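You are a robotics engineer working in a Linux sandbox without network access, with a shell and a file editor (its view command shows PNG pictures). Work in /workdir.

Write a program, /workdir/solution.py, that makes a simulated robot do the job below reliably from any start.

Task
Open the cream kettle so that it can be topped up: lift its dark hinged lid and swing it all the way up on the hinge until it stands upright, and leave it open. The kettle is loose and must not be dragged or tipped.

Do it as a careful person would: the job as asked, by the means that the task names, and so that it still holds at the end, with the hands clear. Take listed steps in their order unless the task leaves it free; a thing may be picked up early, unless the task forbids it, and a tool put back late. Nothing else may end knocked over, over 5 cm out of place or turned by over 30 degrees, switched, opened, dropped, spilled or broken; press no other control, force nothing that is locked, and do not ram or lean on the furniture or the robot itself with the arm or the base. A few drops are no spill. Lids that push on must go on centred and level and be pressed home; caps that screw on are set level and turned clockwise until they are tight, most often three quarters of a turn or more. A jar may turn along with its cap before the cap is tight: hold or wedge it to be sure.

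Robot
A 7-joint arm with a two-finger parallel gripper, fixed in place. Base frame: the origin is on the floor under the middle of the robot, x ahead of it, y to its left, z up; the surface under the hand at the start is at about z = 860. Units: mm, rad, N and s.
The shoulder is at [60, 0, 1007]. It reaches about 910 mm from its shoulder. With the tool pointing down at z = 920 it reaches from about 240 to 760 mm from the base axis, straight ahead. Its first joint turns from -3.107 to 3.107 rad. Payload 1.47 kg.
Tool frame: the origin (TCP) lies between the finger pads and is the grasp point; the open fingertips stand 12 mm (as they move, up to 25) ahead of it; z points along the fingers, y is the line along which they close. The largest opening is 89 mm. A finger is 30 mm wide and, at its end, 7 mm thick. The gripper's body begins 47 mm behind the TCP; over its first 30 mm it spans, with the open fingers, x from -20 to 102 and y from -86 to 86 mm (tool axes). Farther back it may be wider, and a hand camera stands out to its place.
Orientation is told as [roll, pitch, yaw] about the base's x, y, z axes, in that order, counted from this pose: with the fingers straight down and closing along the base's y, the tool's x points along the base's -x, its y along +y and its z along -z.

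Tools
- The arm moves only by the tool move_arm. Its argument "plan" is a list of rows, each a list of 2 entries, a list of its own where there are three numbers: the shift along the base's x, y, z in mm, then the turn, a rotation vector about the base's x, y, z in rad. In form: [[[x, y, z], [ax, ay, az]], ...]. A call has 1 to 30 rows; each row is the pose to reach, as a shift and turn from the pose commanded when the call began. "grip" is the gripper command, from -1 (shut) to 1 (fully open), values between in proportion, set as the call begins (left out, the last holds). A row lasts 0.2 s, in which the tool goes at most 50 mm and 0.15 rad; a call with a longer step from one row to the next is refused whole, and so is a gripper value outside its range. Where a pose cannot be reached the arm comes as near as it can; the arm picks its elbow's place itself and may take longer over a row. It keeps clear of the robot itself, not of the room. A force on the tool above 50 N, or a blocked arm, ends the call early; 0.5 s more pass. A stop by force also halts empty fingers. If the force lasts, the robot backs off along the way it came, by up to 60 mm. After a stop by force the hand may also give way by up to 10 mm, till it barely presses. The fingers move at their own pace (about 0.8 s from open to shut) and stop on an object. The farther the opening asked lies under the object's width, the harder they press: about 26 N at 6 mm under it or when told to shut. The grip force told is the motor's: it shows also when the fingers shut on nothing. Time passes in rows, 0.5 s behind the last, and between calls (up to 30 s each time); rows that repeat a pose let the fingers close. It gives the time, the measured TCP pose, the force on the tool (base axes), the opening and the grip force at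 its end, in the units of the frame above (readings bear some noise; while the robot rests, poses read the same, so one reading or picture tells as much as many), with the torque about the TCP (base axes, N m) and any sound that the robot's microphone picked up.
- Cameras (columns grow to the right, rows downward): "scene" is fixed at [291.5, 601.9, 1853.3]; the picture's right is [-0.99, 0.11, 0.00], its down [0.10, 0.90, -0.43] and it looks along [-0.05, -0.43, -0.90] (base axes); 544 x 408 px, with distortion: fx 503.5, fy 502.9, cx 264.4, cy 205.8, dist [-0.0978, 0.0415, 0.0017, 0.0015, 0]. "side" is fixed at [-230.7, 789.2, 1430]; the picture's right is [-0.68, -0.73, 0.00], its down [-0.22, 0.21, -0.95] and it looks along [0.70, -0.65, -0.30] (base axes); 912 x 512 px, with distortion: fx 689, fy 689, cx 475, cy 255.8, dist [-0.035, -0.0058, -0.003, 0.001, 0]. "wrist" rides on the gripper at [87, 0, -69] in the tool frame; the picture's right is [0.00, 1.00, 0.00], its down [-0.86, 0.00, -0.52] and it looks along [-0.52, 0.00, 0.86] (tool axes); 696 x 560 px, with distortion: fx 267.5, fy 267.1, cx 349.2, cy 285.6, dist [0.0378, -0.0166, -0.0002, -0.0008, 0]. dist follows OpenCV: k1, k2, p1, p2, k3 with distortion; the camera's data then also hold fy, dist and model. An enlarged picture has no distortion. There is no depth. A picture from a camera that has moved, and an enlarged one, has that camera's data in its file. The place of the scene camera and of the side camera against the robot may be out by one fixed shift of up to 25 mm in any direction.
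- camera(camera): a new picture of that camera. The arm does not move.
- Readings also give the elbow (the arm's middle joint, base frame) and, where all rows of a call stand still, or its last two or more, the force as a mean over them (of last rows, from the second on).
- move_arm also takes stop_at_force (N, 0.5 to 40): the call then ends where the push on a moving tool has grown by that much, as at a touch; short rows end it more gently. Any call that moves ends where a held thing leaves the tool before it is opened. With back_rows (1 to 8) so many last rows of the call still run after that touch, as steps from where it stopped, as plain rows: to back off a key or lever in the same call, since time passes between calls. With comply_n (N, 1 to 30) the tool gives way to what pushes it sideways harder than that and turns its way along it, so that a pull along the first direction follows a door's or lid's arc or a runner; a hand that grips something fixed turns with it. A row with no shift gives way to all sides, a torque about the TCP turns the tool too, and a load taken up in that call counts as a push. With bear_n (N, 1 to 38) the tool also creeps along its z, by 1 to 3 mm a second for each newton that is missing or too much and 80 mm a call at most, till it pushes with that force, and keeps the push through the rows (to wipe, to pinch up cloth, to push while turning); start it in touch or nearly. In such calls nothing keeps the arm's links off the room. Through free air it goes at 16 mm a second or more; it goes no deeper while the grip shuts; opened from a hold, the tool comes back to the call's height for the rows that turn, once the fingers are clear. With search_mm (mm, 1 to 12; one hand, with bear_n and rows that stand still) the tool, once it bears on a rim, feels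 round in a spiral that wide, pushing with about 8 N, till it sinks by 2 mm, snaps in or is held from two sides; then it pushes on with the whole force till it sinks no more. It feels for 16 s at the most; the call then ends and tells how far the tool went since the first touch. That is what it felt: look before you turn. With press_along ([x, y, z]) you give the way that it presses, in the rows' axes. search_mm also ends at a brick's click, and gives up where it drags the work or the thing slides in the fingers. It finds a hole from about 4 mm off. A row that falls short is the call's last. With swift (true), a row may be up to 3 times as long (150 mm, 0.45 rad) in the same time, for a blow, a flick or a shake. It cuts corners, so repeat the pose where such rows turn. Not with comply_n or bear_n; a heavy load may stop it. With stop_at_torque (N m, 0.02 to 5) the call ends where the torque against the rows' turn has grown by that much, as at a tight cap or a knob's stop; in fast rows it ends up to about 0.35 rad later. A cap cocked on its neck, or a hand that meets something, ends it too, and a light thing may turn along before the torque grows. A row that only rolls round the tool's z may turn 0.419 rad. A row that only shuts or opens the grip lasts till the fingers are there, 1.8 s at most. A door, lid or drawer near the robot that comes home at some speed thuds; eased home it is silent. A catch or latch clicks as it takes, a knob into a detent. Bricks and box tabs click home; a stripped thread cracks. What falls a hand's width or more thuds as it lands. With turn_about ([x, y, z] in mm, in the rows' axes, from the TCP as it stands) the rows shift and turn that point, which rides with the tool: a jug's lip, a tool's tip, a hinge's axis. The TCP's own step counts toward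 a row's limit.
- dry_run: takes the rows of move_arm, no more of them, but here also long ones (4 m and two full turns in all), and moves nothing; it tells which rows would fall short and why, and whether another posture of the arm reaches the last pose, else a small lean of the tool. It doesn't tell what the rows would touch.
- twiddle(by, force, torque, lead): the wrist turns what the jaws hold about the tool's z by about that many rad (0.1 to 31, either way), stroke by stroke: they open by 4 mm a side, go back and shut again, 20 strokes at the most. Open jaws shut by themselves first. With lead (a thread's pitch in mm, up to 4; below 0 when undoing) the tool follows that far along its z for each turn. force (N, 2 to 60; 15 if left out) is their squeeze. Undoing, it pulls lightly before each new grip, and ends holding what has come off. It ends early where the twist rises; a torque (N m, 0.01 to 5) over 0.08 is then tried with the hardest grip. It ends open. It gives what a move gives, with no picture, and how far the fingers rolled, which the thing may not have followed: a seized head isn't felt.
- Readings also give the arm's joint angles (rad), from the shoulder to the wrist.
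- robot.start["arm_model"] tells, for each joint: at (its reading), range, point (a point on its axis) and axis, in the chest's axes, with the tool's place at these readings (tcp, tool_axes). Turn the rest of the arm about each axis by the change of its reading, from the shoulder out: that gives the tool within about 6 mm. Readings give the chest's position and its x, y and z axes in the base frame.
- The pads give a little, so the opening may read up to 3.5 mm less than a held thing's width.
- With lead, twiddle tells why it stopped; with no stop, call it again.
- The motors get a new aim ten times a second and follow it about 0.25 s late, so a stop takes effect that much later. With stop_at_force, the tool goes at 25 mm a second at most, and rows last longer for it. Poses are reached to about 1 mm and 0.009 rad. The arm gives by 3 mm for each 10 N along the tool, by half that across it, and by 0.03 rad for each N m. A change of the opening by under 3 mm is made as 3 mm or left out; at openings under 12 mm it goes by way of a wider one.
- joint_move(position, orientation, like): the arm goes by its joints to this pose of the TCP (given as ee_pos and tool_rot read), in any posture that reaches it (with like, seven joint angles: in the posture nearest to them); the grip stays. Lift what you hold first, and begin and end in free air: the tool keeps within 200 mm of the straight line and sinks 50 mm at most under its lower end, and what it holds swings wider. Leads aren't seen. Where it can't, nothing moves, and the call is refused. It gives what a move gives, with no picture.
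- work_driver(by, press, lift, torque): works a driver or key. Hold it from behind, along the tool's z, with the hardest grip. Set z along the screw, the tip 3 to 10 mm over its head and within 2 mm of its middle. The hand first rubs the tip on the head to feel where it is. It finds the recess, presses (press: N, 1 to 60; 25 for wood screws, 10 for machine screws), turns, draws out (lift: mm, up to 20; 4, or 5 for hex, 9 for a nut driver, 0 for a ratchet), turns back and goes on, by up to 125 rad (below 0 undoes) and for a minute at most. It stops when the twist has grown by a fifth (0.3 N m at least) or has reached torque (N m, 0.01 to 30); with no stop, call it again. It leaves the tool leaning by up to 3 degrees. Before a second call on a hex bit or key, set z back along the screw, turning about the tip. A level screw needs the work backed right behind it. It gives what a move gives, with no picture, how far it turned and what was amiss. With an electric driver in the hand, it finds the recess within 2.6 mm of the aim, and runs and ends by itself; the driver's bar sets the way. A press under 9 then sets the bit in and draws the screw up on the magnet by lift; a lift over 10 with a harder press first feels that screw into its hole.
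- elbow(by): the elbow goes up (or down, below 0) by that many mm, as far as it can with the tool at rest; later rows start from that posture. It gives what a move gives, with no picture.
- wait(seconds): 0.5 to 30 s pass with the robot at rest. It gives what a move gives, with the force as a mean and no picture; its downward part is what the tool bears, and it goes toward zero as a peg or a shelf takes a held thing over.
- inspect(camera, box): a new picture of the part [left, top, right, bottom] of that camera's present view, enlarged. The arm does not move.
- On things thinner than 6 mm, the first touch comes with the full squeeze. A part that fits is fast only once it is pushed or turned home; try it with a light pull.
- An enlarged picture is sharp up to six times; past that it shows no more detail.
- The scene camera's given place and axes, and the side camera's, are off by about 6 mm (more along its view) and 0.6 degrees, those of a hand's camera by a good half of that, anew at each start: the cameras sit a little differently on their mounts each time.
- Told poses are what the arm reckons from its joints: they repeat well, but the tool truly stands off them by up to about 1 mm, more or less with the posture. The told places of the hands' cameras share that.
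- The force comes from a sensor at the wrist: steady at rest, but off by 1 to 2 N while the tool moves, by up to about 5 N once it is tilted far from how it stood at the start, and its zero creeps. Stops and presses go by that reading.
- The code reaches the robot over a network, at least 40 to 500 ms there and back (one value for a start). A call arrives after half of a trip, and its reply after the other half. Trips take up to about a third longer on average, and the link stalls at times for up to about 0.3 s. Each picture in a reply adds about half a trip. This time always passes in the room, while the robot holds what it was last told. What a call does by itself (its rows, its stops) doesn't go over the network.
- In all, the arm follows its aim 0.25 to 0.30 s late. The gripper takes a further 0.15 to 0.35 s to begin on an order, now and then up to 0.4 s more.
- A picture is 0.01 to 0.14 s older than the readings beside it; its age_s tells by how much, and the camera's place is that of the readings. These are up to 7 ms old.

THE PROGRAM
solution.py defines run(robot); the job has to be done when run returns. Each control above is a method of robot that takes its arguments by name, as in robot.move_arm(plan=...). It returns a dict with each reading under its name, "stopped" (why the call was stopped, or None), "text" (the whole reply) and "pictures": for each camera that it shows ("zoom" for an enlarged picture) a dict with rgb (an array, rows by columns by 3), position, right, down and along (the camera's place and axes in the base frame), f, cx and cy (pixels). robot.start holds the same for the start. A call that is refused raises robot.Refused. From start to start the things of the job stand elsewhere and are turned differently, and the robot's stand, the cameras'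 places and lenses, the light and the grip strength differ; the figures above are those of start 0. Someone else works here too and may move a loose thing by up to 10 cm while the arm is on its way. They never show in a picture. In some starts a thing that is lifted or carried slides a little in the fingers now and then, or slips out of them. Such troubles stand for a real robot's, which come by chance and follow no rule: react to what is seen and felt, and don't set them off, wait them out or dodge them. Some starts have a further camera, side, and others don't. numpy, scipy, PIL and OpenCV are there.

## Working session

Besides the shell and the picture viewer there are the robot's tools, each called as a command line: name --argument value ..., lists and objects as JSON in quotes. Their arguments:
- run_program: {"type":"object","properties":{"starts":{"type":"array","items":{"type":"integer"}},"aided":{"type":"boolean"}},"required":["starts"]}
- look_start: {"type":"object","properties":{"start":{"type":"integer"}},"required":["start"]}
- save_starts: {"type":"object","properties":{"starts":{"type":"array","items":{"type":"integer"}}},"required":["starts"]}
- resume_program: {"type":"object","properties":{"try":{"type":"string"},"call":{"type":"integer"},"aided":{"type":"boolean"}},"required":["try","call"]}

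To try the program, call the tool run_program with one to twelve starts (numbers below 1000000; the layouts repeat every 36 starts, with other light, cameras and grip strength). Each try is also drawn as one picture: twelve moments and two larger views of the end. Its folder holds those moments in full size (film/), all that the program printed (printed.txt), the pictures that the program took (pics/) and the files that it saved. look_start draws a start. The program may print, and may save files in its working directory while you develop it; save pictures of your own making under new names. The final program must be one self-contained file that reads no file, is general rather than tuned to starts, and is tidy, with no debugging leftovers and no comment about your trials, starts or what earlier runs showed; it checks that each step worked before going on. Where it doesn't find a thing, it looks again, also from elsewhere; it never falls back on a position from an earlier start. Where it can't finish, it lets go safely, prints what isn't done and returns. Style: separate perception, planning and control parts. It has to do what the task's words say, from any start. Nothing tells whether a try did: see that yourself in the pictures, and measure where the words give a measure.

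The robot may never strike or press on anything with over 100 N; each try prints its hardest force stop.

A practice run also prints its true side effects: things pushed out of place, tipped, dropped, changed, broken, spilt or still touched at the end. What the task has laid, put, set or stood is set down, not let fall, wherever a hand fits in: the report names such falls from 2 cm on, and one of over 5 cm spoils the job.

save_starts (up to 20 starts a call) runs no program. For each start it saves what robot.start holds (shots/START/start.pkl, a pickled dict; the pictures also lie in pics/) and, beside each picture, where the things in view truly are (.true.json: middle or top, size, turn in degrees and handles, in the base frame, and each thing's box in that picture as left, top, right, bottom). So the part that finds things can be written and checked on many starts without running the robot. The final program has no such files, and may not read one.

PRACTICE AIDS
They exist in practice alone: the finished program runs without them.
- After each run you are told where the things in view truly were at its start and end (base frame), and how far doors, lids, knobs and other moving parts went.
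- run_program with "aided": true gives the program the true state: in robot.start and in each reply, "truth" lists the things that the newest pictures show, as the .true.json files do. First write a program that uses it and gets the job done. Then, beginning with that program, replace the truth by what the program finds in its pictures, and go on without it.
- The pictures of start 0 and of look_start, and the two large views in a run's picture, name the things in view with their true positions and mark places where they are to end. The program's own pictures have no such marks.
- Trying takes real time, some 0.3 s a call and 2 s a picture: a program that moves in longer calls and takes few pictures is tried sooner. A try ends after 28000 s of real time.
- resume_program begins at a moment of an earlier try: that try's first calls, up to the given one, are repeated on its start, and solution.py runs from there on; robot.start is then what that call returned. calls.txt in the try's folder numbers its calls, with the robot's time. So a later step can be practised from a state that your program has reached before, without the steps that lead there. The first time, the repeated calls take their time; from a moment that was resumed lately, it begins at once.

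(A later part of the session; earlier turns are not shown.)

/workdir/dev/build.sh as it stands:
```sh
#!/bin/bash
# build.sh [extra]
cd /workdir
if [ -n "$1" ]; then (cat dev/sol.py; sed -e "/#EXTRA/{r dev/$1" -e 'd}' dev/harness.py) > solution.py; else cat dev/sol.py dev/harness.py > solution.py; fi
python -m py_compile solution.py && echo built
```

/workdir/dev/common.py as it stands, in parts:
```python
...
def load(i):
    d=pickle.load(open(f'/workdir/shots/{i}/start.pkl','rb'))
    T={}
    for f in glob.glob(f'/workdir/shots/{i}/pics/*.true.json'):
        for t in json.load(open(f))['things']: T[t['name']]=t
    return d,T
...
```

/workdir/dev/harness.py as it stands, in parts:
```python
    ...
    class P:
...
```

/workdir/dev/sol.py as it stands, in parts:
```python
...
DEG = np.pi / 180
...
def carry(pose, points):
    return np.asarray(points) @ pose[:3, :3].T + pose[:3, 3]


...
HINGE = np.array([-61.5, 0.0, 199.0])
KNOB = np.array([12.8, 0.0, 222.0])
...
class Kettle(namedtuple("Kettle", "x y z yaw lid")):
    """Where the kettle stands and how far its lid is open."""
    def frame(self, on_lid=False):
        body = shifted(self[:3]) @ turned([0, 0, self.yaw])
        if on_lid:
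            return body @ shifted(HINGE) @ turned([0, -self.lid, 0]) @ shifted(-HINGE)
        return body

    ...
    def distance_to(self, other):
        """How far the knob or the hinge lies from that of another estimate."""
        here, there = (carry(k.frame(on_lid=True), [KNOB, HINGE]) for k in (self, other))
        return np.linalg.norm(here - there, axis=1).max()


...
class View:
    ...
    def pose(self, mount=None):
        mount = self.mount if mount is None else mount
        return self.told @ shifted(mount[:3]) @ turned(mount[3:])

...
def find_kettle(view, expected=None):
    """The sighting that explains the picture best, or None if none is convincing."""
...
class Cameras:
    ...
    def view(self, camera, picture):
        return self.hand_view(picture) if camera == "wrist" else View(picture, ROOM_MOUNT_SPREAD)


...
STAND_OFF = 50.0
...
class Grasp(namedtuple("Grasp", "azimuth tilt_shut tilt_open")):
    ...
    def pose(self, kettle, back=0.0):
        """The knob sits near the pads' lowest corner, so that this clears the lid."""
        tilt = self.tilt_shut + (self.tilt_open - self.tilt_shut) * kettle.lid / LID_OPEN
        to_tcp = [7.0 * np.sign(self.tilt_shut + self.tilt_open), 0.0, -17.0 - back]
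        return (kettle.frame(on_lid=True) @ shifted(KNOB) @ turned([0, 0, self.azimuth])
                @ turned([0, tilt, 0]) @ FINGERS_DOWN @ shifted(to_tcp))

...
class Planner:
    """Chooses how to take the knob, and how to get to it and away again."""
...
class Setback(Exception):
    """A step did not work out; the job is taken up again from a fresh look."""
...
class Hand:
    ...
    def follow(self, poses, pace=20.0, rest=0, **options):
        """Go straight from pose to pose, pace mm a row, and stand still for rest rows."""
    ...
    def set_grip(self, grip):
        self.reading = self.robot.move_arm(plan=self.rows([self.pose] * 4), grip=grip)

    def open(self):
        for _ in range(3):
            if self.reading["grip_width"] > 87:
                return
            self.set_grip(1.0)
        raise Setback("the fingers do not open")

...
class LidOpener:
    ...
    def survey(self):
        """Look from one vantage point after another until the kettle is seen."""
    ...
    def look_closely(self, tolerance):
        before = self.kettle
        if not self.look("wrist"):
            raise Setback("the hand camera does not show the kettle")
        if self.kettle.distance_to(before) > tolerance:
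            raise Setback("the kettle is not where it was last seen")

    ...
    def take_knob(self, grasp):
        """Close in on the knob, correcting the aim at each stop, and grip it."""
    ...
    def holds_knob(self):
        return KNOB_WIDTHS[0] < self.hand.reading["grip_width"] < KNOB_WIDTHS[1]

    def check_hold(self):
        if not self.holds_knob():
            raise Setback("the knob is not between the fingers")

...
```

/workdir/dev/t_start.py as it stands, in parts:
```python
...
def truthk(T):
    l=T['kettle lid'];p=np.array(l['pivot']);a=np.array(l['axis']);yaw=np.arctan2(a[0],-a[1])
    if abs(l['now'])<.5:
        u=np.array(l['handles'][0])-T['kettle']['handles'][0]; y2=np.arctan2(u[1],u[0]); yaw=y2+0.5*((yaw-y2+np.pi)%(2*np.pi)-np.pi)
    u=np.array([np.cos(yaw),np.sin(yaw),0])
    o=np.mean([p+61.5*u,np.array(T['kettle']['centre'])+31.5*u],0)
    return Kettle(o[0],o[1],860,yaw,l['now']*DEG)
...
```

```bash
cd /workdir; sed -n 480,1200p dev/sol.py
```

```text
class Grasp(namedtuple("Grasp", "azimuth tilt_shut tilt_open")):
    """A hold on the knob: the side the hand leans to, and its lean from the lid's normal.

    With equal tilts the hand turns with the lid. With unequal ones the fingers
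    close along the hinge, and the knob swivels between the pads on the way.
    """

    def pose(self, kettle, back=0.0):
        """The knob sits near the pads' lowest corner, so that this clears the lid."""
        tilt = self.tilt_shut + (self.tilt_open - self.tilt_shut) * kettle.lid / LID_OPEN
        to_tcp = [7.0 * np.sign(self.tilt_shut + self.tilt_open), 0.0, -17.0 - back]
        return (kettle.frame(on_lid=True) @ shifted(KNOB) @ turned([0, 0, self.azimuth])
                @ turned([0, tilt, 0]) @ FINGERS_DOWN @ shifted(to_tcp))

    def swing(self, kettle, angle):
        """Poses that take the lid from where it is to the angle."""
        steps = int(abs(angle - kettle.lid) / (3 * DEG)) + 1
        return [self.pose(kettle.with_lid(a)) for a in np.linspace(kettle.lid, angle, steps + 1)[1:]]

    def lid_angle(self, kettle, pose):
        """The angle at which the hand, in this pose, holds the lid."""
        return min(np.arange(0, LID_OPEN, 0.5 * DEG),
                   key=lambda a: np.linalg.norm((self.pose(kettle.with_lid(a)) - pose)[:3, 3]))


def all_grasps():
    tilts = (-24, -12, 0, 12, 24, 36, 48, 60, 70, 80, 90, 100)
    rigid = [(azimuth, tilt, tilt) for azimuth in range(-180, 180, 15) for tilt in tilts]
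    from_spout = [(0, shut, end) for shut in (12, 36, 60) for end in (60, 80, 92, 104) if end > shut]
    from_handle = [(180, shut, end) for shut in (24, 36, 48, 60) for end in (-10, 5)]
    from_side = [(side * azimuth, 86, 96) for side in (-1, 1) for azimuth in (45, 60, 75, 90)]
    return [Grasp(*np.multiply(angles, DEG))
            for angles in rigid + from_spout + from_handle + from_side]


def stages(kettle, count=7):
    """The job as (kettle, hand's distance from the knob): approach, swing, withdrawal."""
    angles = np.linspace(kettle.lid, LID_OPEN + OVERSWING, count)
    return ([(kettle, STAND_OFF)] + [(kettle.with_lid(a), 0.0) for a in angles]
            + [(kettle.with_lid(LID_OPEN), STAND_OFF)])


class Kinematics:
    """The arm's joints and links; each method takes many postures at once."""

    def __init__(self, start):
        model = start["arm_model"]
        chest = shifted(start["chest position"])
        chest[:3, :3] = np.transpose(start["chest axes"])
        self.rest = np.array(model["at"])
        self.lowest, self.highest = np.transpose(model["range"])
        self.points, self.tcp = carry(chest, model["point"]), carry(chest, model["tcp"])
        self.axes = np.array(model["axis"]) @ chest[:3, :3].T
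        self.tool_axes = chest[:3, :3] @ np.transpose(model["tool_axes"])
        self.shoulder = self.points[0]

    def forward(self, joints):
        """Tool poses, and each joint's place and axis."""
        turn, shift = np.tile(np.eye(3), (len(joints), 1, 1)), np.zeros((len(joints), 3))
        places, axes = [], []
        for point, axis, angles in zip(self.points, self.axes, (joints - self.rest).T):
            places.append(turn @ point + shift)
            axes.append(turn @ axis)
            turn = turn @ Rotation.from_rotvec(np.outer(angles, axis)).as_matrix()
            shift = places[-1] - turn @ point
        poses = np.tile(np.eye(4), (len(joints), 1, 1))
        poses[:, :3, :3], poses[:, :3, 3] = turn @ self.tool_axes, turn @ self.tcp + shift
        return poses, np.stack(places, 1), np.stack(axes, 1)

    def solve(self, joints, targets, rounds):
        """Postures for the targets, and how freely each can move: 0 where out of reach."""
        for _ in range(rounds):
            poses, places, axes = self.forward(joints)
            turns = Rotation.from_matrix(targets[:, :3, :3] @ poses[:, :3, :3].swapaxes(1, 2))
            error = np.hstack([(targets - poses)[:, :3, 3] / LENGTH_SCALE, turns.as_rotvec()])
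            levers = np.cross(axes, poses[:, None, :3, 3] - places) / LENGTH_SCALE
            effect = np.concatenate([levers, axes], axis=2)
            damped = effect.swapaxes(1, 2) @ effect + 0.002 * np.eye(6)
            step = (effect @ np.linalg.solve(damped, error[..., None]))[..., 0]
            step /= np.maximum(1, np.abs(step).max(1, keepdims=True) / 0.3)
            joints = np.clip(joints + step, self.lowest + JOINT_MARGIN, self.highest - JOINT_MARGIN)
        reached = np.linalg.norm(error, axis=1) * LENGTH_SCALE < 1.0
        return joints, reached * np.linalg.svd(effect, compute_uv=False)[:, -1]

    def link_points(self, joints):
        """Points along the middle of the links, from the elbow to the hand."""
        places = self.forward(joints)[1][:, 3:]
        return np.linspace(places[:, :-1], places[:, 1:], 8).reshape(-1, 3)


class Planner:
    """Chooses how to take the knob, and how to get to it and away again."""

    def __init__(self, start):
        self.arm = Kinematics(start)

    def plans(self, kettle, joints, tried):
        """Plans that reach and keep clear through the whole job, best and least tried first."""
        job = stages(kettle)
        grasps, postures, freedom = self.follow_job(job)
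        costs = self.costs(kettle, joints, grasps, postures, freedom)
        for i in np.argsort(costs + [tried[grasp] for grasp in grasps]):
            if freedom[i] > 0.04 and self.job_is_clear(job, grasps[i], postures[i]):
                lookout = self.lookout(kettle, grasps[i], joints, postures[i, 0])
                if lookout:
                    yield Plan(grasps[i], lookout)

    def follow_job(self, job):
        """Postures through the job for every grasp, from several seeds each."""
        wrists = list(product((1.5, -0.5), (-2.2, 0.0, 2.2)))
        grasps = all_grasps()
        targets = np.array([[grasp.pose(*stage) for grasp in grasps] * len(wrists) for stage in job])
        joints = np.repeat([(0, 0.2, 0, 1.3, 0) + wrist for wrist in wrists], len(grasps), axis=0)
        toward = (targets[0] @ [0, 0, -250, 1])[:, :3] - self.arm.shoulder
        joints[:, 0] = np.arctan2(toward[:, 1], toward[:, 0])
        joints, freedom = self.arm.solve(joints, targets[0], 25)
        postures = []
        for stage_targets in targets:
            joints, stage_freedom = self.arm.solve(joints, stage_targets, 8)
            freedom = np.minimum(freedom, stage_freedom)
            postures.append(joints)
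        return grasps * len(wrists), np.stack(postures, 1), freedom

    def costs(self, kettle, joints, grasps, postures, freedom):
        """Favour a supple arm, a wrist well above the table's other things and an easy hold."""
        wrists = self.arm.forward(postures.reshape(-1, 7))[1][:, 5].reshape(len(grasps), -1, 3)
        beyond = (np.linalg.norm((wrists - self.arm.shoulder)[..., :2], axis=2)
                  - np.linalg.norm((kettle.knob() - self.arm.shoulder)[:2]))
        low = np.maximum(kettle.z + 420 - wrists[..., 2], 0) / 200
        exposure = (low ** 2 * (0.4 + np.clip(1 + beyond / 200, 0, 2))).max(1)
        to_limit = np.minimum(postures - self.arm.lowest, self.arm.highest - postures).min((1, 2))
        _, tilt_shut, tilt_open = np.transpose(grasps)
        return (12 * np.maximum(0.25 - freedom, 0) + exposure + 2 * np.maximum(0.5 - to_limit, 0)
                + 0.5 * np.abs(np.diff(postures, axis=1)).max((1, 2))
                + 0.5 * np.abs(tilt_shut - 30 * DEG) + 0.8 * np.abs(tilt_open - tilt_shut)
                + 0.03 * np.abs(postures[:, 0] - joints).max(1))

    def job_is_clear(self, job, grasp, postures):
        links = self.arm.link_points(postures)
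        if links[:, 2].min() < job[0][0].z + 130:
            return False
        for (kettle, back), joints in zip(job, postures):
            pose = grasp.pose(kettle, back)
            for points, room in [(carry(pose, WORKING_HAND), 2.5), (carry(pose, PALM), 6.0),
                                 (carry(pose, np.vstack([WRIST, HAND_CAMERA])), 12.0),
                                 (self.arm.link_points(joints[None]), 85.0)]:
                if kettle.gap(points, room, but=KNOB_HEAD) < room:
                    return False
        return True

    def lookout(self, kettle, grasp, joints_now, joints_near):
        """A station near the grasp to look from, with the whole hand higher than the shut kettle."""
        inward = unit((self.arm.shoulder - kettle.knob()) * [1, 1, 0])
        for headroom, nearer in product((30, 70, 110), (0, 60, 120, 180)):
            pose = grasp.pose(kettle, STAND_OFF + 15)
            rise = max(0, kettle.z + SHUT_HEIGHT + headroom - carry(pose, OPEN_HAND)[:, 2].min())
            pose = shifted(nearer * inward + [0, 0, rise]) @ pose
            joints, freedom = self.arm.solve(joints_near[None], pose[None], 12)
            if freedom[0] > 0.06 and self.way_is_clear(kettle, joints_now, joints[0]):
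                return Station(pose, joints[0])
        return None

    def way_is_clear(self, kettle, first, last):
        """Whether a joint move stays high and off the kettle."""
        postures = np.linspace(first, last, 25)
        hands = [carry(pose, OPEN_HAND) for pose in self.arm.forward(postures)[0]]
        floor = min(kettle.z + SHUT_HEIGHT + 20, hands[0][:, 2].min() - 5)
        return (min(hand[:, 2].min() for hand in hands) >= floor
                and all(kettle.gap(hand, 20.0) >= 20.0 for hand in hands)
                and kettle.gap(self.arm.link_points(postures), 90.0) >= 90.0)

    def ways_out(self, kettle, pose):
        """Ends of straight moves that take the hand well away from the kettle, best first."""
        hand = carry(pose, OPEN_HAND)
        room = kettle.gap(hand, 22.0) - 2
        moves = np.vstack([revolve([(130, 10), (110, 60), (60, 100), (60, 10), (45, 45)], sides=8),
                           [0, 0, 110], [0, 0, 50]])
        moves = sorted(moves, key=lambda move: -kettle.gap(hand + move, 110.0) - 0.4 * move[2])
        for move in moves:
            if all(kettle.gap(hand + s * move, room) >= room for s in np.linspace(0.1, 1, 10)):
                yield shifted(move) @ pose

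    def vantage_points(self, kettle, aside=0.0):
        """High stations that look out over the table, first toward the kettle if it is known."""
        bearings = list(np.array([80, 40, 0, -40, -80]) * DEG)
        if kettle is not None:
            x, y, _ = kettle[:3] - self.arm.shoulder
            bearings.insert(0, np.arctan2(y, x) + aside)
        foot = shifted([*self.arm.shoulder[:2], TABLE_HEIGHT])
        aslant = (shifted([370, 0, 420]) @ turned([0, -25 * DEG, 0])
                  @ turned([0, 0, -70 * DEG]) @ FINGERS_DOWN)
        poses = np.array([foot @ turned([0, 0, bearing]) @ aslant for bearing in bearings])
        seeds = np.array([(bearing + 0.2, -0.4, 0, 1.6, 0, 1.5, -1.9) for bearing in bearings])
        return list(map(Station, poses, self.arm.solve(seeds, poses, 25)[0]))


# =============================================================================
# Control
# =============================================================================

ATTEMPTS = 8


class Setback(Exception):
    """A step did not work out; the job is taken up again from a fresh look."""


def tool_pose(reading):
    turn = Rotation.from_euler("xyz", reading["tool_rot"]).as_rotvec()
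    return shifted(reading["ee_pos"]) @ turned(turn) @ FINGERS_DOWN


class Hand:
    """Moves the tool through poses in the base frame and checks that it arrives."""

    def __init__(self, robot):
        self.robot = robot
        self.reading = robot.start
        self.pose = tool_pose(robot.start)

    def joints(self):
        return np.array(self.reading["joint angles"])

    def force(self):
        return np.array(self.reading.get("mean force", self.reading["force"]))

    def rows(self, poses):
        return [[part.tolist() for part in step_between(self.pose, pose)] for pose in poses]

    def can_reach(self, poses):
        return "would fall short" not in self.robot.dry_run(plan=self.rows(poses))["text"]

    def follow(self, poses, pace=20.0, rest=0, **options):
        """Go straight from pose to pose, pace mm a row, and stand still for rest rows."""
        path = []
        for start, end in zip([self.pose] + poses, poses):
            shift, turn = step_between(start, end)
            count = int(max(np.linalg.norm(shift) / pace, np.linalg.norm(turn) / 0.1)) + 1
            for share in np.arange(1, count + 1) / count:
                path.append(shifted(start[:3, 3] + share * shift) @ turned(share * turn)
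                            @ shifted(-start[:3, 3]) @ start)
        path += [path[-1]] * rest
        for first in range(0, len(path), 30):
            part = path[first:first + 30]
            self.confirm(self.robot.move_arm(plan=self.rows(part), **options), part[-1])

    def travel(self, station):
        """Go to a station by the joints; False, with nothing moved, where there is no way."""
        angles = Rotation.from_matrix((station.pose @ FINGERS_DOWN)[:3, :3]).as_euler("xyz")
        try:
            reading = self.robot.joint_move(position=station.pose[:3, 3].tolist(),
                                            orientation=angles.tolist(),
                                            like=station.joints.tolist())
        except self.robot.Refused:
            return False
        self.confirm(reading, station.pose)
        self.reading = self.robot.wait(seconds=0.5)
        return True

    def go_to_first_in_reach(self, poses):
        for pose in poses:
            if self.can_reach([pose]):
                self.follow([pose], pace=12.0, rest=1)
                return

    def set_grip(self, grip):
        self.reading = self.robot.move_arm(plan=self.rows([self.pose] * 4), grip=grip)

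    def open(self):
        for _ in range(3):
            if self.reading["grip_width"] > 87:
                return
            self.set_grip(1.0)
        raise Setback("the fingers do not open")

    def confirm(self, reading, target):
        self.reading, self.pose = reading, target
        shift, turn = step_between(tool_pose(reading), target)
        if reading["stopped"] or np.linalg.norm(shift) > 6 or np.linalg.norm(turn) > 0.06:
            self.pose = tool_pose(reading)
            raise Setback(reading["stopped"] or "the arm fell short of its pose")


class LidOpener:
    """Carries out the job step by step."""

    def __init__(self, robot):
        self.robot = robot
        self.hand = Hand(robot)
        self.planner = Planner(robot.start)
        self.cameras = Cameras(robot.start["pictures"]["wrist"], self.hand.pose)
        self.room_cameras = [name for name in ("scene", "side") if name in robot.start["pictures"]]
        self.kettle = None
        self.tried = Counter()
        self.view_changes = cycle(np.array([0, 12, -7]) * DEG)

    def attempt(self):
        """Do the whole job once; raises Setback unless the lid ends up standing by itself."""
        self.hand.open()
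        self.look(*self.room_cameras, "wrist")
        self.survey()
        grasp = self.go_to_lookout()
        try:
            self.take_knob(grasp)
            self.raise_lid(grasp)
        except (Setback, self.robot.Refused):
            self.lower_lid(grasp)
            raise
        finally:
            self.let_go()
        self.check_lid_stands()

    def look(self, *cameras):
        """Update the kettle from the first of the cameras that shows it; False if none does."""
        for camera in cameras:
            picture = self.robot.camera(camera=camera)["pictures"][camera]
            sighting = find_kettle(self.cameras.view(camera, picture), self.kettle)
            if sighting:
                self.kettle = sighting.kettle
                return True
        return False

    def survey(self):
        """Look from one vantage point after another until the kettle is seen."""
        for station in self.planner.vantage_points(self.kettle, next(self.view_changes)):
            if self.kettle is None or self.planner.way_is_clear(self.kettle, self.hand.joints(),
                                                                station.joints):
                self.hand.travel(station)
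            if self.look("wrist", *self.room_cameras):
                return
        raise Setback("the kettle is not to be seen")

    def look_closely(self, tolerance):
        before = self.kettle
        if not self.look("wrist"):
            raise Setback("the hand camera does not show the kettle")
        if self.kettle.distance_to(before) > tolerance:
            raise Setback("the kettle is not where it was last seen")

    def go_to_lookout(self):
        """Go above the kettle, in a posture from which the whole job is in reach."""
        for grasp, lookout in self.planner.plans(self.kettle, self.hand.joints(), self.tried):
            if self.hand.travel(lookout):
                self.tried[grasp] += 1
                self.look_closely(tolerance=30.0)
                if not self.hand.can_reach([grasp.pose(*s) for s in stages(self.kettle, 18)]):
                    raise Setback("the arm cannot follow the lid from this posture")
                return grasp
        raise Setback("no hold on the knob is in reach")

    def take_knob(self, grasp):
        """Close in on the knob, correcting the aim at each stop, and grip it."""
        for back, tolerance in ((STAND_OFF, 12.0), (STAND_OFF / 2, 8.0), (0.0, 5.0)):
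            self.hand.follow([grasp.pose(self.kettle, back)], pace=5.0, rest=1, stop_at_force=4)
            self.look_closely(tolerance)
        self.hand.follow([grasp.pose(self.kettle)], rest=1)
        self.hand.set_grip(-1.0)
        self.check_hold()

    def holds_knob(self):
        return KNOB_WIDTHS[0] < self.hand.reading["grip_width"] < KNOB_WIDTHS[1]

    def check_hold(self):
        if not self.holds_knob():
            raise Setback("the knob is not between the fingers")

    def swing(self, grasp, angle, **options):
        self.hand.follow(grasp.swing(self.kettle, angle), rest=4, **options)
        self.kettle = self.kettle.with_lid(angle)
        self.check_hold()

    def resistance(self):
        """The force on the tool against the lid's opening."""
        return -self.hand.force() @ self.kettle.frame(on_lid=True)[:3, 2]

    def raise_lid(self, grasp):
        """Swing the lid up, and feel for its stop in small steps: little force tips the kettle."""
        if self.kettle.lid < LID_FREE:
            unloaded = self.resistance()
            self.swing(grasp, LID_FREE, pace=1.5, stop_at_force=18)
            if self.resistance() > unloaded + 6.0:
                raise Setback("the lid does not come off its catch")
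        self.swing(grasp, LID_UPRIGHT, stop_at_force=15)
        felt = [self.resistance()]
        for angle in np.linspace(LID_UPRIGHT, LID_OPEN + OVERSWING, 5)[1:]:
            self.swing(grasp, angle)
            if self.resistance() > max(felt) + 1.5:
                return
            felt.append(self.resistance())

    def lower_lid(self, grasp):
        """Ease a lid that is still held back down, so that it does not fall when let go."""
        if self.holds_knob():
            self.kettle = self.kettle.with_lid(grasp.lid_angle(self.kettle, self.hand.pose))
            self.swing(grasp, min(self.kettle.lid, LID_FREE / 2), stop_at_force=15)

    def let_go(self):
        """Open the fingers, back out along them, see how the lid is left, and move well away."""
        self.hand.open()
        self.hand.go_to_first_in_reach(self.hand.pose @ shifted([0, 0, -back])
                                       for back in (STAND_OFF, STAND_OFF / 2))
        self.look("wrist")
        self.hand.go_to_first_in_reach(self.planner.ways_out(self.kettle, self.hand.pose))

    def check_lid_stands(self):
        if self.kettle.lid < LID_UPRIGHT:
            raise Setback("the lid was left short of upright")
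        if not self.look("wrist", *self.room_cameras):
            self.survey()
        if self.kettle.lid < LID_STAYS:
            raise Setback("the lid has fallen shut again")


def run(robot):
    opener = LidOpener(robot)
    for _ in range(ATTEMPTS):
        try:
            opener.attempt()
        except (Setback, robot.Refused) as trouble:
            print(f"Setback: {trouble}")
        else:
            print("The kettle's lid stands open.")
            return
    print("Not done: the kettle's lid has not been seen to stand upright.")
```

```bash
cd /workdir; cat dev/harness.py; cat dev/x_slip.py; cat dev/x_moved.py; ls runs; ls runs/012* | head -30
```

```text
# ---- development harness ----
import pickle as _pk, time as _t
_run=run
def run(robot):
    log=[]; looks=[]
    class P:
        start=robot.start; Refused=robot.Refused
        def __getattr__(s,n):
            def f(**kw):
                try: r=getattr(robot,n)(**kw)
                except robot.Refused as e: print('REFUSED',n,e); raise
                log.append((n,kw,r))
                if n=='dry_run' and 'short' in r['text'] and len(kw['plan'])>1: print(r['text'][:300])
                return r
            return f
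    global find_kettle
    _find=find_kettle
    def find_kettle(view,expected=None):
        s=_find(view,expected); looks.append((len(log)-1,expected and tuple(expected),s and (tuple(s.kettle),)+tuple(s[1:])))
        print(' ',log[-1][1].get('camera'),'None' if s is None else '%.1f %.1f %.1f y%.1f l%.1f n%d %.2f'%(*s.kettle[:3],s.kettle.yaw/DEG,s.kettle.lid/DEG,*s[1:3]))
        return s
    _sw=LidOpener.swing; fs=[]
    def swing(self,grasp,angle,**kw):
        _sw(self,grasp,angle,**kw); fs.append('%.0f:%.1f'%(angle/DEG,self.resistance()))
    LidOpener.swing=swing
    _tk=LidOpener.take_knob
    def tk(self,grasp):
        print(' grasp',np.round(np.array(grasp)/DEG)); _tk(self,grasp); fs.append('grip:%.1f'%self.resistance())
    LidOpener.take_knob=tk
    #EXTRA
    try: _run(P())
    finally:
        print(' '.join(fs)); _pk.dump((robot.start,log,looks),open('log.pkl','wb'))
    rng=np.random.default_rng(int(abs(sum(robot.start['ee_pos']))*10)+1)
    faults=[('slip',rng.uniform(.2,.8)),('stop',rng.uniform(.3,.9)),('late',0.96)]
    print('FAULTS',faults)
    robot.start['pictures'].pop('side',None)
    _f2=find_kettle
    def find_kettle(view,expected=None):
        if view.tool is None or len(log)<3: return None
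        return _f2(view,expected)
    _ga=P.__getattr__
    def ga(s,n):
        f=_ga(s,n)
        def g(**kw):
            if n=='move_arm' and kw.get('stop_at_force')==15 and len(kw['plan'])>25 and kw['plan'][-1][0][2]>-5 and faults and not (log[-1][2].get('stopped')):
                kind,share=faults.pop(0); rows=kw['plan'][:int(share*(len(kw['plan'])-4))]
                r=f(plan=rows); z=[[[0,0,0],[0,0,0]]]*4
                if kind!='stop': r=f(plan=z,grip=0.0)
                if kind=='slip': r=f(plan=z,grip=-1.0)
                r['stopped']='injected '+kind; return r
            return f(**kw)
        return g
    P.__getattr__=ga
    rng=np.random.default_rng(int(abs(sum(robot.start['ee_pos']))*10))
    a=rng.uniform(0,6.28); dist=rng.choice([25,50,75,100]); nfake=rng.choice([2,2,3]); dyaw=rng.uniform(-.2,.2)
    print('FAKE',dist,round(a/DEG),'looks',nfake)
    _f2=find_kettle
    def find_kettle(view,expected=None):
        s=_f2(view,expected)
        if s and len(looks)<=nfake:
            k=s.kettle; s=s._replace(kettle=k._replace(x=k.x+dist*np.cos(a),y=k.y+dist*np.sin(a),yaw=k.yaw+dyaw))
        return s
    _cl=LidOpener.check_lid_stands
    def cl(self):
        _cl(self); k=self.kettle; o=[]
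        for aside in (0,20*DEG,-15*DEG):
            st=self.planner.vantage_points(k,aside)[0]
            ok=self.planner.way_is_clear(k,self.hand.joints(),st.joints)
            o.append(str(ok and self.hand.travel(st)))
            for c in ['wrist','scene']+(['side'] if aside==0 and 'side' in self.room_cameras else []):
                v=self.cameras.view(c,self.robot.camera(camera=c)['pictures'][c])
                o.append(c+' '+'/'.join('%.0f'%(s.matched*s.share**2) for s in (fit_kettle(v,k.with_lid(l)) for l in (LID_OPEN,0))))
        print('OPEN',' '.join(o))
    LidOpener.check_lid_stands=cl
003_start0
004_start0
005_start0
006_start0
006_start2
007_start14
007_start2
007_start20
007_start6
008_start6
009_start0
009_start1
009_start10
009_start11
009_start2
009_start3
009_start4
009_start5
009_start6
009_start7
009_start8
009_start9
010_start12
010_start13
010_start14
010_start15
010_start16
010_start17
010_start18
010_start19
010_start20
010_start21
010_start22
010_start23
011_start0
012_start14
012_start18
012_start36
012_start37
012_start38
012_start39
012_start40
012_start41
012_start42
012_start43
012_start44
012_start47
013_start45
013_start46
013_start48
013_start50
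013_start51
013_start53
013_start54
013_start58
014_start49
014_start52
014_start59
014_start75
014_start76
014_start86
runs/012_start14:
calls.txt
film
film.png
log.pkl
pics
printed.txt
solution.py

runs/012_start18:
calls.txt
film
film.png
log.pkl
pics
printed.txt
solution.py

runs/012_start36:
calls.txt
film
film.png
log.pkl
pics
printed.txt
solution.py

runs/012_start37:
calls.txt
film
```

```bash
cd /workdir; cat dev/t_close.py; cat dev/common.py; cat runs/012_start36/printed.txt | head -60
```

```text
import pickle,glob,sol
from t_start import *
from multiprocessing import Pool
def one(f):
    st,log,looks=pickle.load(open(f,'rb'))
    k=truthk({t['name']:t for t in st['truth']})
    E=Cameras(st['pictures']['wrist'],tool(st))
    j=[i for i,(n,kw,r) in enumerate(log) if n=='camera']
    g=[i for i,(n,kw,r) in enumerate(log) if n=='move_arm' and kw.get('stop_at_force')==4][1]
    views=[]
    for i in j:
        if i>g+1: break
        c=log[i][1]['camera']; views.append(E.view(c,log[i][2]['pictures'][c]))
    out=[]
    for v in views[-3:]:
        row=[]
        for sp in (0.05,0.0005):
            sol.KETTLE_SPREAD[4]=sp
            s=fit_kettle(v,k)
            e=(carry(s.kettle.frame(True),[KNOB,HINGE])-carry(k.frame(True),[KNOB,HINGE]))@k.frame()[:3,:3]
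            row.append(np.r_[e.ravel(),s.matched,s.share])
        out.append(row)
    return np.array(out)
if __name__=='__main__':
    fs=sorted(glob.glob('../runs/009_start*/log.pkl')+glob.glob('../runs/010_start*/log.pkl'),key=lambda s:int(s.split('start')[1].split('/')[0]))
    A=np.array(Pool(4).map(one,fs)); np.set_printoptions(precision=2,suppress=True,linewidth=200)
    for v in range(3):
        for m in range(2): print(v,m,'mean',A[:,v,m].mean(0),'sd',A[:,v,m].std(0)[:6],'min',A[:,v,m,6:].min(0))
    for m in range(2): print('avg12',m,A[:,1:,m].mean(1).std(0)[:6],'avg012',A[:,:,m].mean(1).std(0)[:6])
    for i in range(24): print(i,A[i,1,1],A[i,2,1])
import pickle, json, glob, os, numpy as np
def load(i):
    d=pickle.load(open(f'/workdir/shots/{i}/start.pkl','rb'))
    T={}
    for f in glob.glob(f'/workdir/shots/{i}/pics/*.true.json'):
        for t in json.load(open(f))['things']: T[t['name']]=t
    return d,T
def starts(): return sorted(int(s) for s in os.listdir('/workdir/shots'))
  scene 408.4 405.5 861.7 y134.1 l-0.3 n185 0.94
  wrist 410.3 408.7 860.5 y133.8 l0.2 n221 0.99
REFUSED joint_move it found no way there; nothing moved
  wrist 412.1 409.7 860.2 y133.6 l-0.4 n167 0.91
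 grasp [15. 24. 24.]
  wrist 412.3 409.8 860.2 y133.6 l-0.4 n166 0.96
  wrist 412.2 409.5 861.0 y133.7 l-0.7 n181 0.93
  wrist 412.4 409.6 860.6 y133.5 l-0.4 n162 0.94
  wrist 412.2 410.6 859.6 y133.7 l82.3 n170 0.77
  wrist 411.9 411.0 859.0 y133.8 l83.4 n121 0.85
The kettle's lid stands open.
grip:-0.1 8:0.5 79:-0.4 80:-0.5 81:-0.4 82:0.9 83:1.4
```

```bash
cd /workdir/dev; cat > t_acc.py <<'E'
import pickle,glob
from t_start import *
rows=[];after=[]
for f in sorted(glob.glob('../runs/01[2-9]_start*/log.pkl')):
    if '014_' in f: continue
    st,log,looks=pickle.load(open(f,'rb'))
    if 'truth' not in st: continue
    k=truthk({t['name']:t for t in st['truth']})
    g=[i for i,(n,kw,r) in enumerate(log) if n=='move_arm' and kw.get('grip')==-1.0]
    if not g: continue
    L=[l for l in looks if l[0]<g[0]][-3:]
    if any(l[2] is None for l in L): print(f,'None'); continue
    e=[np.r_[((carry(Kettle(*l[2][0]).frame(True),[KNOB,HINGE])-carry(k.frame(True),[KNOB,HINGE]))@k.frame()[:3,:3]).ravel(),l[2][1:]] for l in L]
    rows.append(e)
    A=[l for l in looks if l[0]>g[0]][:2]
    print(f[8:20],[None if l[2] is None else (round(l[2][0][4]/DEG,1),int(l[2][1]),round(l[2][2],2)) for l in A])
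A=np.array(rows); np.set_printoptions(precision=2,suppress=True,linewidth=200)
for v in range(3): print(v,A[:,v].mean(0),A[:,v].std(0)[:6],np.abs(A[:,v,:6]).max(0),A[:,v,6:].min(0))
E
python t_acc.py
```

```text
012_start14/ [(np.float64(83.2), 183, np.float64(0.86)), (np.float64(81.1), 238, np.float64(0.93))]
012_start18/ [(np.float64(83.7), 176, np.float64(0.82)), (np.float64(80.7), 235, np.float64(0.92))]
012_start36/ [(np.float64(82.3), 170, np.float64(0.77)), (np.float64(83.4), 121, np.float64(0.85))]
012_start37/ [(np.float64(81.5), 229, np.float64(0.82)), (np.float64(83.0), 175, np.float64(0.86))]
012_start38/ [(np.float64(82.1), 219, np.float64(0.83)), (np.float64(84.3), 196, np.float64(0.77))]
012_start39/ [(np.float64(83.3), 208, np.float64(0.96)), (np.float64(82.8), 118, np.float64(0.92))]
012_start40/ [(np.float64(82.6), 206, np.float64(0.9)), (np.float64(83.1), 213, np.float64(0.86))]
012_start41/ [(np.float64(82.4), 188, np.float64(0.81)), (np.float64(82.9), 191, np.float64(0.84))]
012_start42/ [(np.float64(81.7), 121, np.float64(0.63)), (np.float64(81.4), 111, np.float64(0.75))]
012_start43/ [(np.float64(80.5), 144, np.float64(0.7)), (np.float64(83.6), 169, np.float64(0.85))]
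012_start44/ [(np.float64(81.8), 150, np.float64(0.8)), (np.float64(84.7), 110, np.float64(0.89))]
012_start47/ [(np.float64(82.9), 167, np.float64(0.84)), (np.float64(83.3), 179, np.float64(0.98))]
013_start45/ [(np.float64(80.5), 172, np.float64(0.83)), (np.float64(81.8), 178, np.float64(0.82))]
013_start46/ [(np.float64(81.8), 162, np.float64(0.83)), (np.float64(83.2), 158, np.float64(0.82))]
013_start48/ [(np.float64(81.0), 166, np.float64(0.7)), (np.float64(82.7), 174, np.float64(0.81))]
013_start50/ [(np.float64(83.2), 181, np.float64(0.85)), (np.float64(81.0), 235, np.float64(0.91))]
013_start51/ [(np.float64(82.9), 183, np.float64(0.69)), (np.float64(83.4), 230, np.float64(0.88))]
013_start53/ [(np.float64(83.5), 209, np.float64(0.97)), (np.float64(83.4), 188, np.float64(0.98))]
013_start54/ [(np.float64(83.0), 187, np.float64(0.85)), (np.float64(81.1), 246, np.float64(0.96))]
013_start58/ [(np.float64(81.6), 126, np.float64(0.71)), (np.float64(80.5), 54, np.float64(0.89))]
0 [  0.28  -0.16   0.04   0.13  -0.24   0.54 148.55   0.93] [0.81 1.02 0.59 0.84 1.11 0.7 ] [1.69 2.63 1.14 1.62 2.92 2.06] [110.     0.79]
1 [  0.32  -0.18   0.09   0.15  -0.22   0.64 137.75   0.93] [0.93 0.98 0.61 0.93 1.07 0.79] [2.2  2.63 1.14 2.06 2.9  2.12] [103.    0.7]
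2 [ -0.    -0.26   0.23  -0.06  -0.29   0.43 113.6    0.91] [0.94 1.05 0.6  0.85 1.06 0.72] [1.84 2.5  1.28 1.69 2.99 1.45] [66.    0.67]
```

```bash
cd /workdir/dev; cat t_map.py; cat t_start.py | head -30; python - <<'E'
from t_start import *
for i in range(24):
    d,T=load(i); k=truthk(T); P=Planner(d); v=np.array(k[:3])-P.arm.shoulder
    b=np.arctan2(v[1],v[0]); print(i,P.arm.shoulder.round(), 'dist %.0f bearing %.0f relyaw %.0f z %.0f'%(np.hypot(*v[:2]),b/DEG,((k.yaw-b)/DEG+180)%360-180,k.z))
E
```

```text
from t_start import *
from multiprocessing import Pool
d,T=load(0);P=Planner(d)
def one(a):
    r,rel=a;b=45*DEG
    k=Kettle(60+r*np.cos(b),r*np.sin(b),860,b+np.pi+rel*DEG,0)
    g=P.plans(k,P.vantage_points(k)[0].joints,Counter())
    p=next(g,None)
    return '%13s'%('-' if p is None else '%d,%d,%d'%tuple(np.round(np.array(p.grasp)/DEG)))
rs=[300,350,400,500,600,650,700,750,800,850,900]
with Pool(2) as pool:
  print('rel ',' '.join('%13d'%r for r in rs))
  for rel in (0,-15,-30,-45,-60,-90,-120,-150,-180,30,150):
    print('%4d'%rel,' '.join(pool.map(one,[(r,rel) for r in rs])),flush=True)
import sys,time; sys.path.insert(0,'/workdir')
from sol import *
from common import *
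def truthk(T):
    l=T['kettle lid'];p=np.array(l['pivot']);a=np.array(l['axis']);yaw=np.arctan2(a[0],-a[1])
    if abs(l['now'])<.5:
        u=np.array(l['handles'][0])-T['kettle']['handles'][0]; y2=np.arctan2(u[1],u[0]); yaw=y2+0.5*((yaw-y2+np.pi)%(2*np.pi)-np.pi)
    u=np.array([np.cos(yaw),np.sin(yaw),0])
    o=np.mean([p+61.5*u,np.array(T['kettle']['centre'])+31.5*u],0)
    return Kettle(o[0],o[1],860,yaw,l['now']*DEG)
def tool(d): return shifted(d['ee_pos'])@turned(Rotation.from_euler('xyz',d['tool_rot']).as_rotvec())@FINGERS_DOWN
def err(s,k):
    if s is None: return 'NONE'
    e=np.subtract(s.kettle,k); e[3]=(e[3]+np.pi)%(2*np.pi)-np.pi; e[3:]/=DEG
    return '%6.1f %6.1f %6.1f | %5.1f %5.1f  n%3d sh%.2f'%(*e,s.matched,s.share)
if __name__=='__main__':
  for i in ([int(a) for a in sys.argv[1:]] or starts()):
    d,T=load(i);k=truthk(T);E=Cameras(d['pictures']['wrist'],tool(d));out=[]
    for c in ['scene','side','wrist']:
        if c not in d['pictures']: continue
        t=time.time();v=E.view(c,d['pictures'][c]);s=find_kettle(v);out.append('%-52s %.1fs'%(err(s,k),time.time()-t))
    print('%2d'%i,' '.join(out),np.round(v.mount[:3],1),flush=True)
0 [  60.    0. 1007.] dist 539 bearing 49 relyaw 84 z 860
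1 [  60.    0. 1007.] dist 568 bearing 22 relyaw 97 z 860
2 [  60.    0. 1007.] dist 460 bearing 59 relyaw 100 z 860
3 [  60.    0. 1007.] dist 667 bearing 34 relyaw 20 z 860
4 [  60.    0. 1007.] dist 581 bearing 56 relyaw 148 z 860
5 [  60.    0. 1007.] dist 684 bearing 46 relyaw 94 z 860
6 [  60.    0. 1007.] dist 529 bearing 47 relyaw 7 z 860
7 [  60.    0. 1007.] dist 654 bearing 69 relyaw -61 z 860
8 [  60.   -0. 1007.] dist 630 bearing 65 relyaw 40 z 860
9 [  60.    0. 1007.] dist 688 bearing 50 relyaw 107 z 860
10 [  60.   -0. 1007.] dist 782 bearing 54 relyaw 93 z 860
11 [  60.   -0. 1007.] dist 538 bearing 54 relyaw -30 z 860
12 [  60.    0. 1007.] dist 620 bearing 48 relyaw -67 z 860
13 [  60.    0. 1007.] dist 595 bearing 50 relyaw 112 z 860
14 [  60.    0. 1007.] dist 515 bearing 49 relyaw 173 z 860
15 [  60.   -0. 1007.] dist 411 bearing 51 relyaw -92 z 860
16 [  60.    0. 1007.] dist 647 bearing -0 relyaw -88 z 860
17 [  60.    0. 1007.] dist 645 bearing 65 relyaw 17 z 860
18 [  60.    0. 1007.] dist 504 bearing 38 relyaw 178 z 860
19 [  60.   -0. 1007.] dist 611 bearing 29 relyaw 54 z 860
20 [  60.    0. 1007.] dist 478 bearing 50 relyaw -84 z 860
21 [  60.   -0. 1007.] dist 609 bearing 27 relyaw 82 z 860
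22 [  60.    0. 1007.] dist 629 bearing 62 relyaw -18 z 860
23 [  60.    0. 1007.] dist 608 bearing 16 relyaw 5 z 860
```

```bash
cd /workdir/dev; nproc; time python t_map.py
```

```text
2
rel            300           350           400           500           600           650           700           750           800           850           900
   0      75,60,60      60,70,70      60,80,80      45,86,96             -             -             -             -             -             -             -
 -15      60,48,48      75,60,60      60,70,70      75,80,80      45,86,96             -             -             -             -             -             -
 -30      60,36,36      60,48,48      75,60,60      75,70,70      75,80,80      75,90,90      90,90,90             -             -             -             -
 -45      75,36,36      60,36,36      75,36,36      75,60,60      75,70,70      75,80,80      90,80,80      90,90,90             -             -             -
 -60      45,24,24      60,36,36      45,36,36      75,36,36      90,48,48      90,60,60      90,70,70      90,80,80      90,90,90             -             -
 -90      30,36,36      30,36,36      75,36,36      75,36,36      45,36,36      60,36,36      75,36,36      75,48,48      90,48,48      90,60,60      90,80,80
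-120      30,36,36      30,36,36      30,36,36      30,36,36      75,24,24      90,24,24     105,36,36     120,36,36     105,48,48     105,80,80     105,80,80
-150     -15,24,24      15,36,36      15,36,36      -165,0,0      180,24,5      180,24,5      180,36,5      180,48,5      180,60,5      180,60,5             -
-180      30,60,60      45,60,60     -75,36,36    180,24,-10   -60,-24,-24   -45,-24,-24   -30,-24,-24      180,36,5      180,48,5      180,60,5             -
  30     -60,36,36     -60,48,48     -75,60,60     -75,70,70     -75,80,80     -75,90,90     -90,90,90             -             -             -             -
 150      15,24,24     -15,36,36     -15,36,36       -15,0,0      180,24,5      180,24,5      180,36,5      180,48,5      180,60,5      180,60,5             -
real	1m5.647s
user	2m0.475s
sys	0m0.619s
```

```bash
cd /workdir/dev; cp sol.py sol_v2.py; python - <<'E'
s=open('sol.py').read()
old=s[s.index('    def look(self, *cameras):'):s.index('    def survey(self):')]
new='''    def sight(self, *cameras):
        """The kettle in the first of the cameras that shows it, or None."""
        for camera in cameras:
            picture = self.robot.camera(camera=camera)["pictures"][camera]
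            sighting = find_kettle(self.cameras.view(camera, picture), self.kettle)
            if sighting:
                return sighting.kettle
        return None

    def look(self, *cameras):
        """Update the kettle from new pictures; False if they do not show it."""
        seen = self.sight(*cameras)
        self.kettle = seen or self.kettle
        return seen is not None

'''
s=s.replace(old,new)
old=s[s.index('    def take_knob(self, grasp):'):s.index('    def holds_knob(self):')]
new='''    def take_knob(self, grasp):
        """Close in on the knob, correcting the aim at each stop, and grip it."""
        for back, tolerance in ((STAND_OFF, 12.0), (STAND_OFF / 2, 8.0)):
            self.hand.creep_to(grasp.pose(self.kettle, back))
            self.look_closely(tolerance)
        self.hand.creep_to(grasp.pose(self.kettle))
        # From so near, too little of the kettle may show; then the grip has to tell.
        seen = self.sight("wrist")
        if seen and seen.distance_to(self.kettle) > 6.0:
            raise Setback("the kettle has shifted under the hand")
        self.hand.set_grip(-1.0)
        self.check_hold()

'''
s=s.replace(old,new)
s=s.replace('''    def travel(self, station):''','''    def creep_to(self, pose):
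        """Go slowly, and stop at the lightest touch."""
        self.follow([pose], pace=5.0, rest=1, stop_at_force=4)

    def travel(self, station):''')
s=s.replace('ATTEMPTS = 8','ATTEMPTS = 10')
open('sol.py','w').write(s)
E
cd /workdir; dev/build.sh; awk 'length>100{print FILENAME":"FNR": "length}' dev/sol.py
```

```text
built
dev/sol.py:499: 101
dev/sol.py:510: 101
dev/sol.py:593: 101
dev/sol.py:633: 101
```

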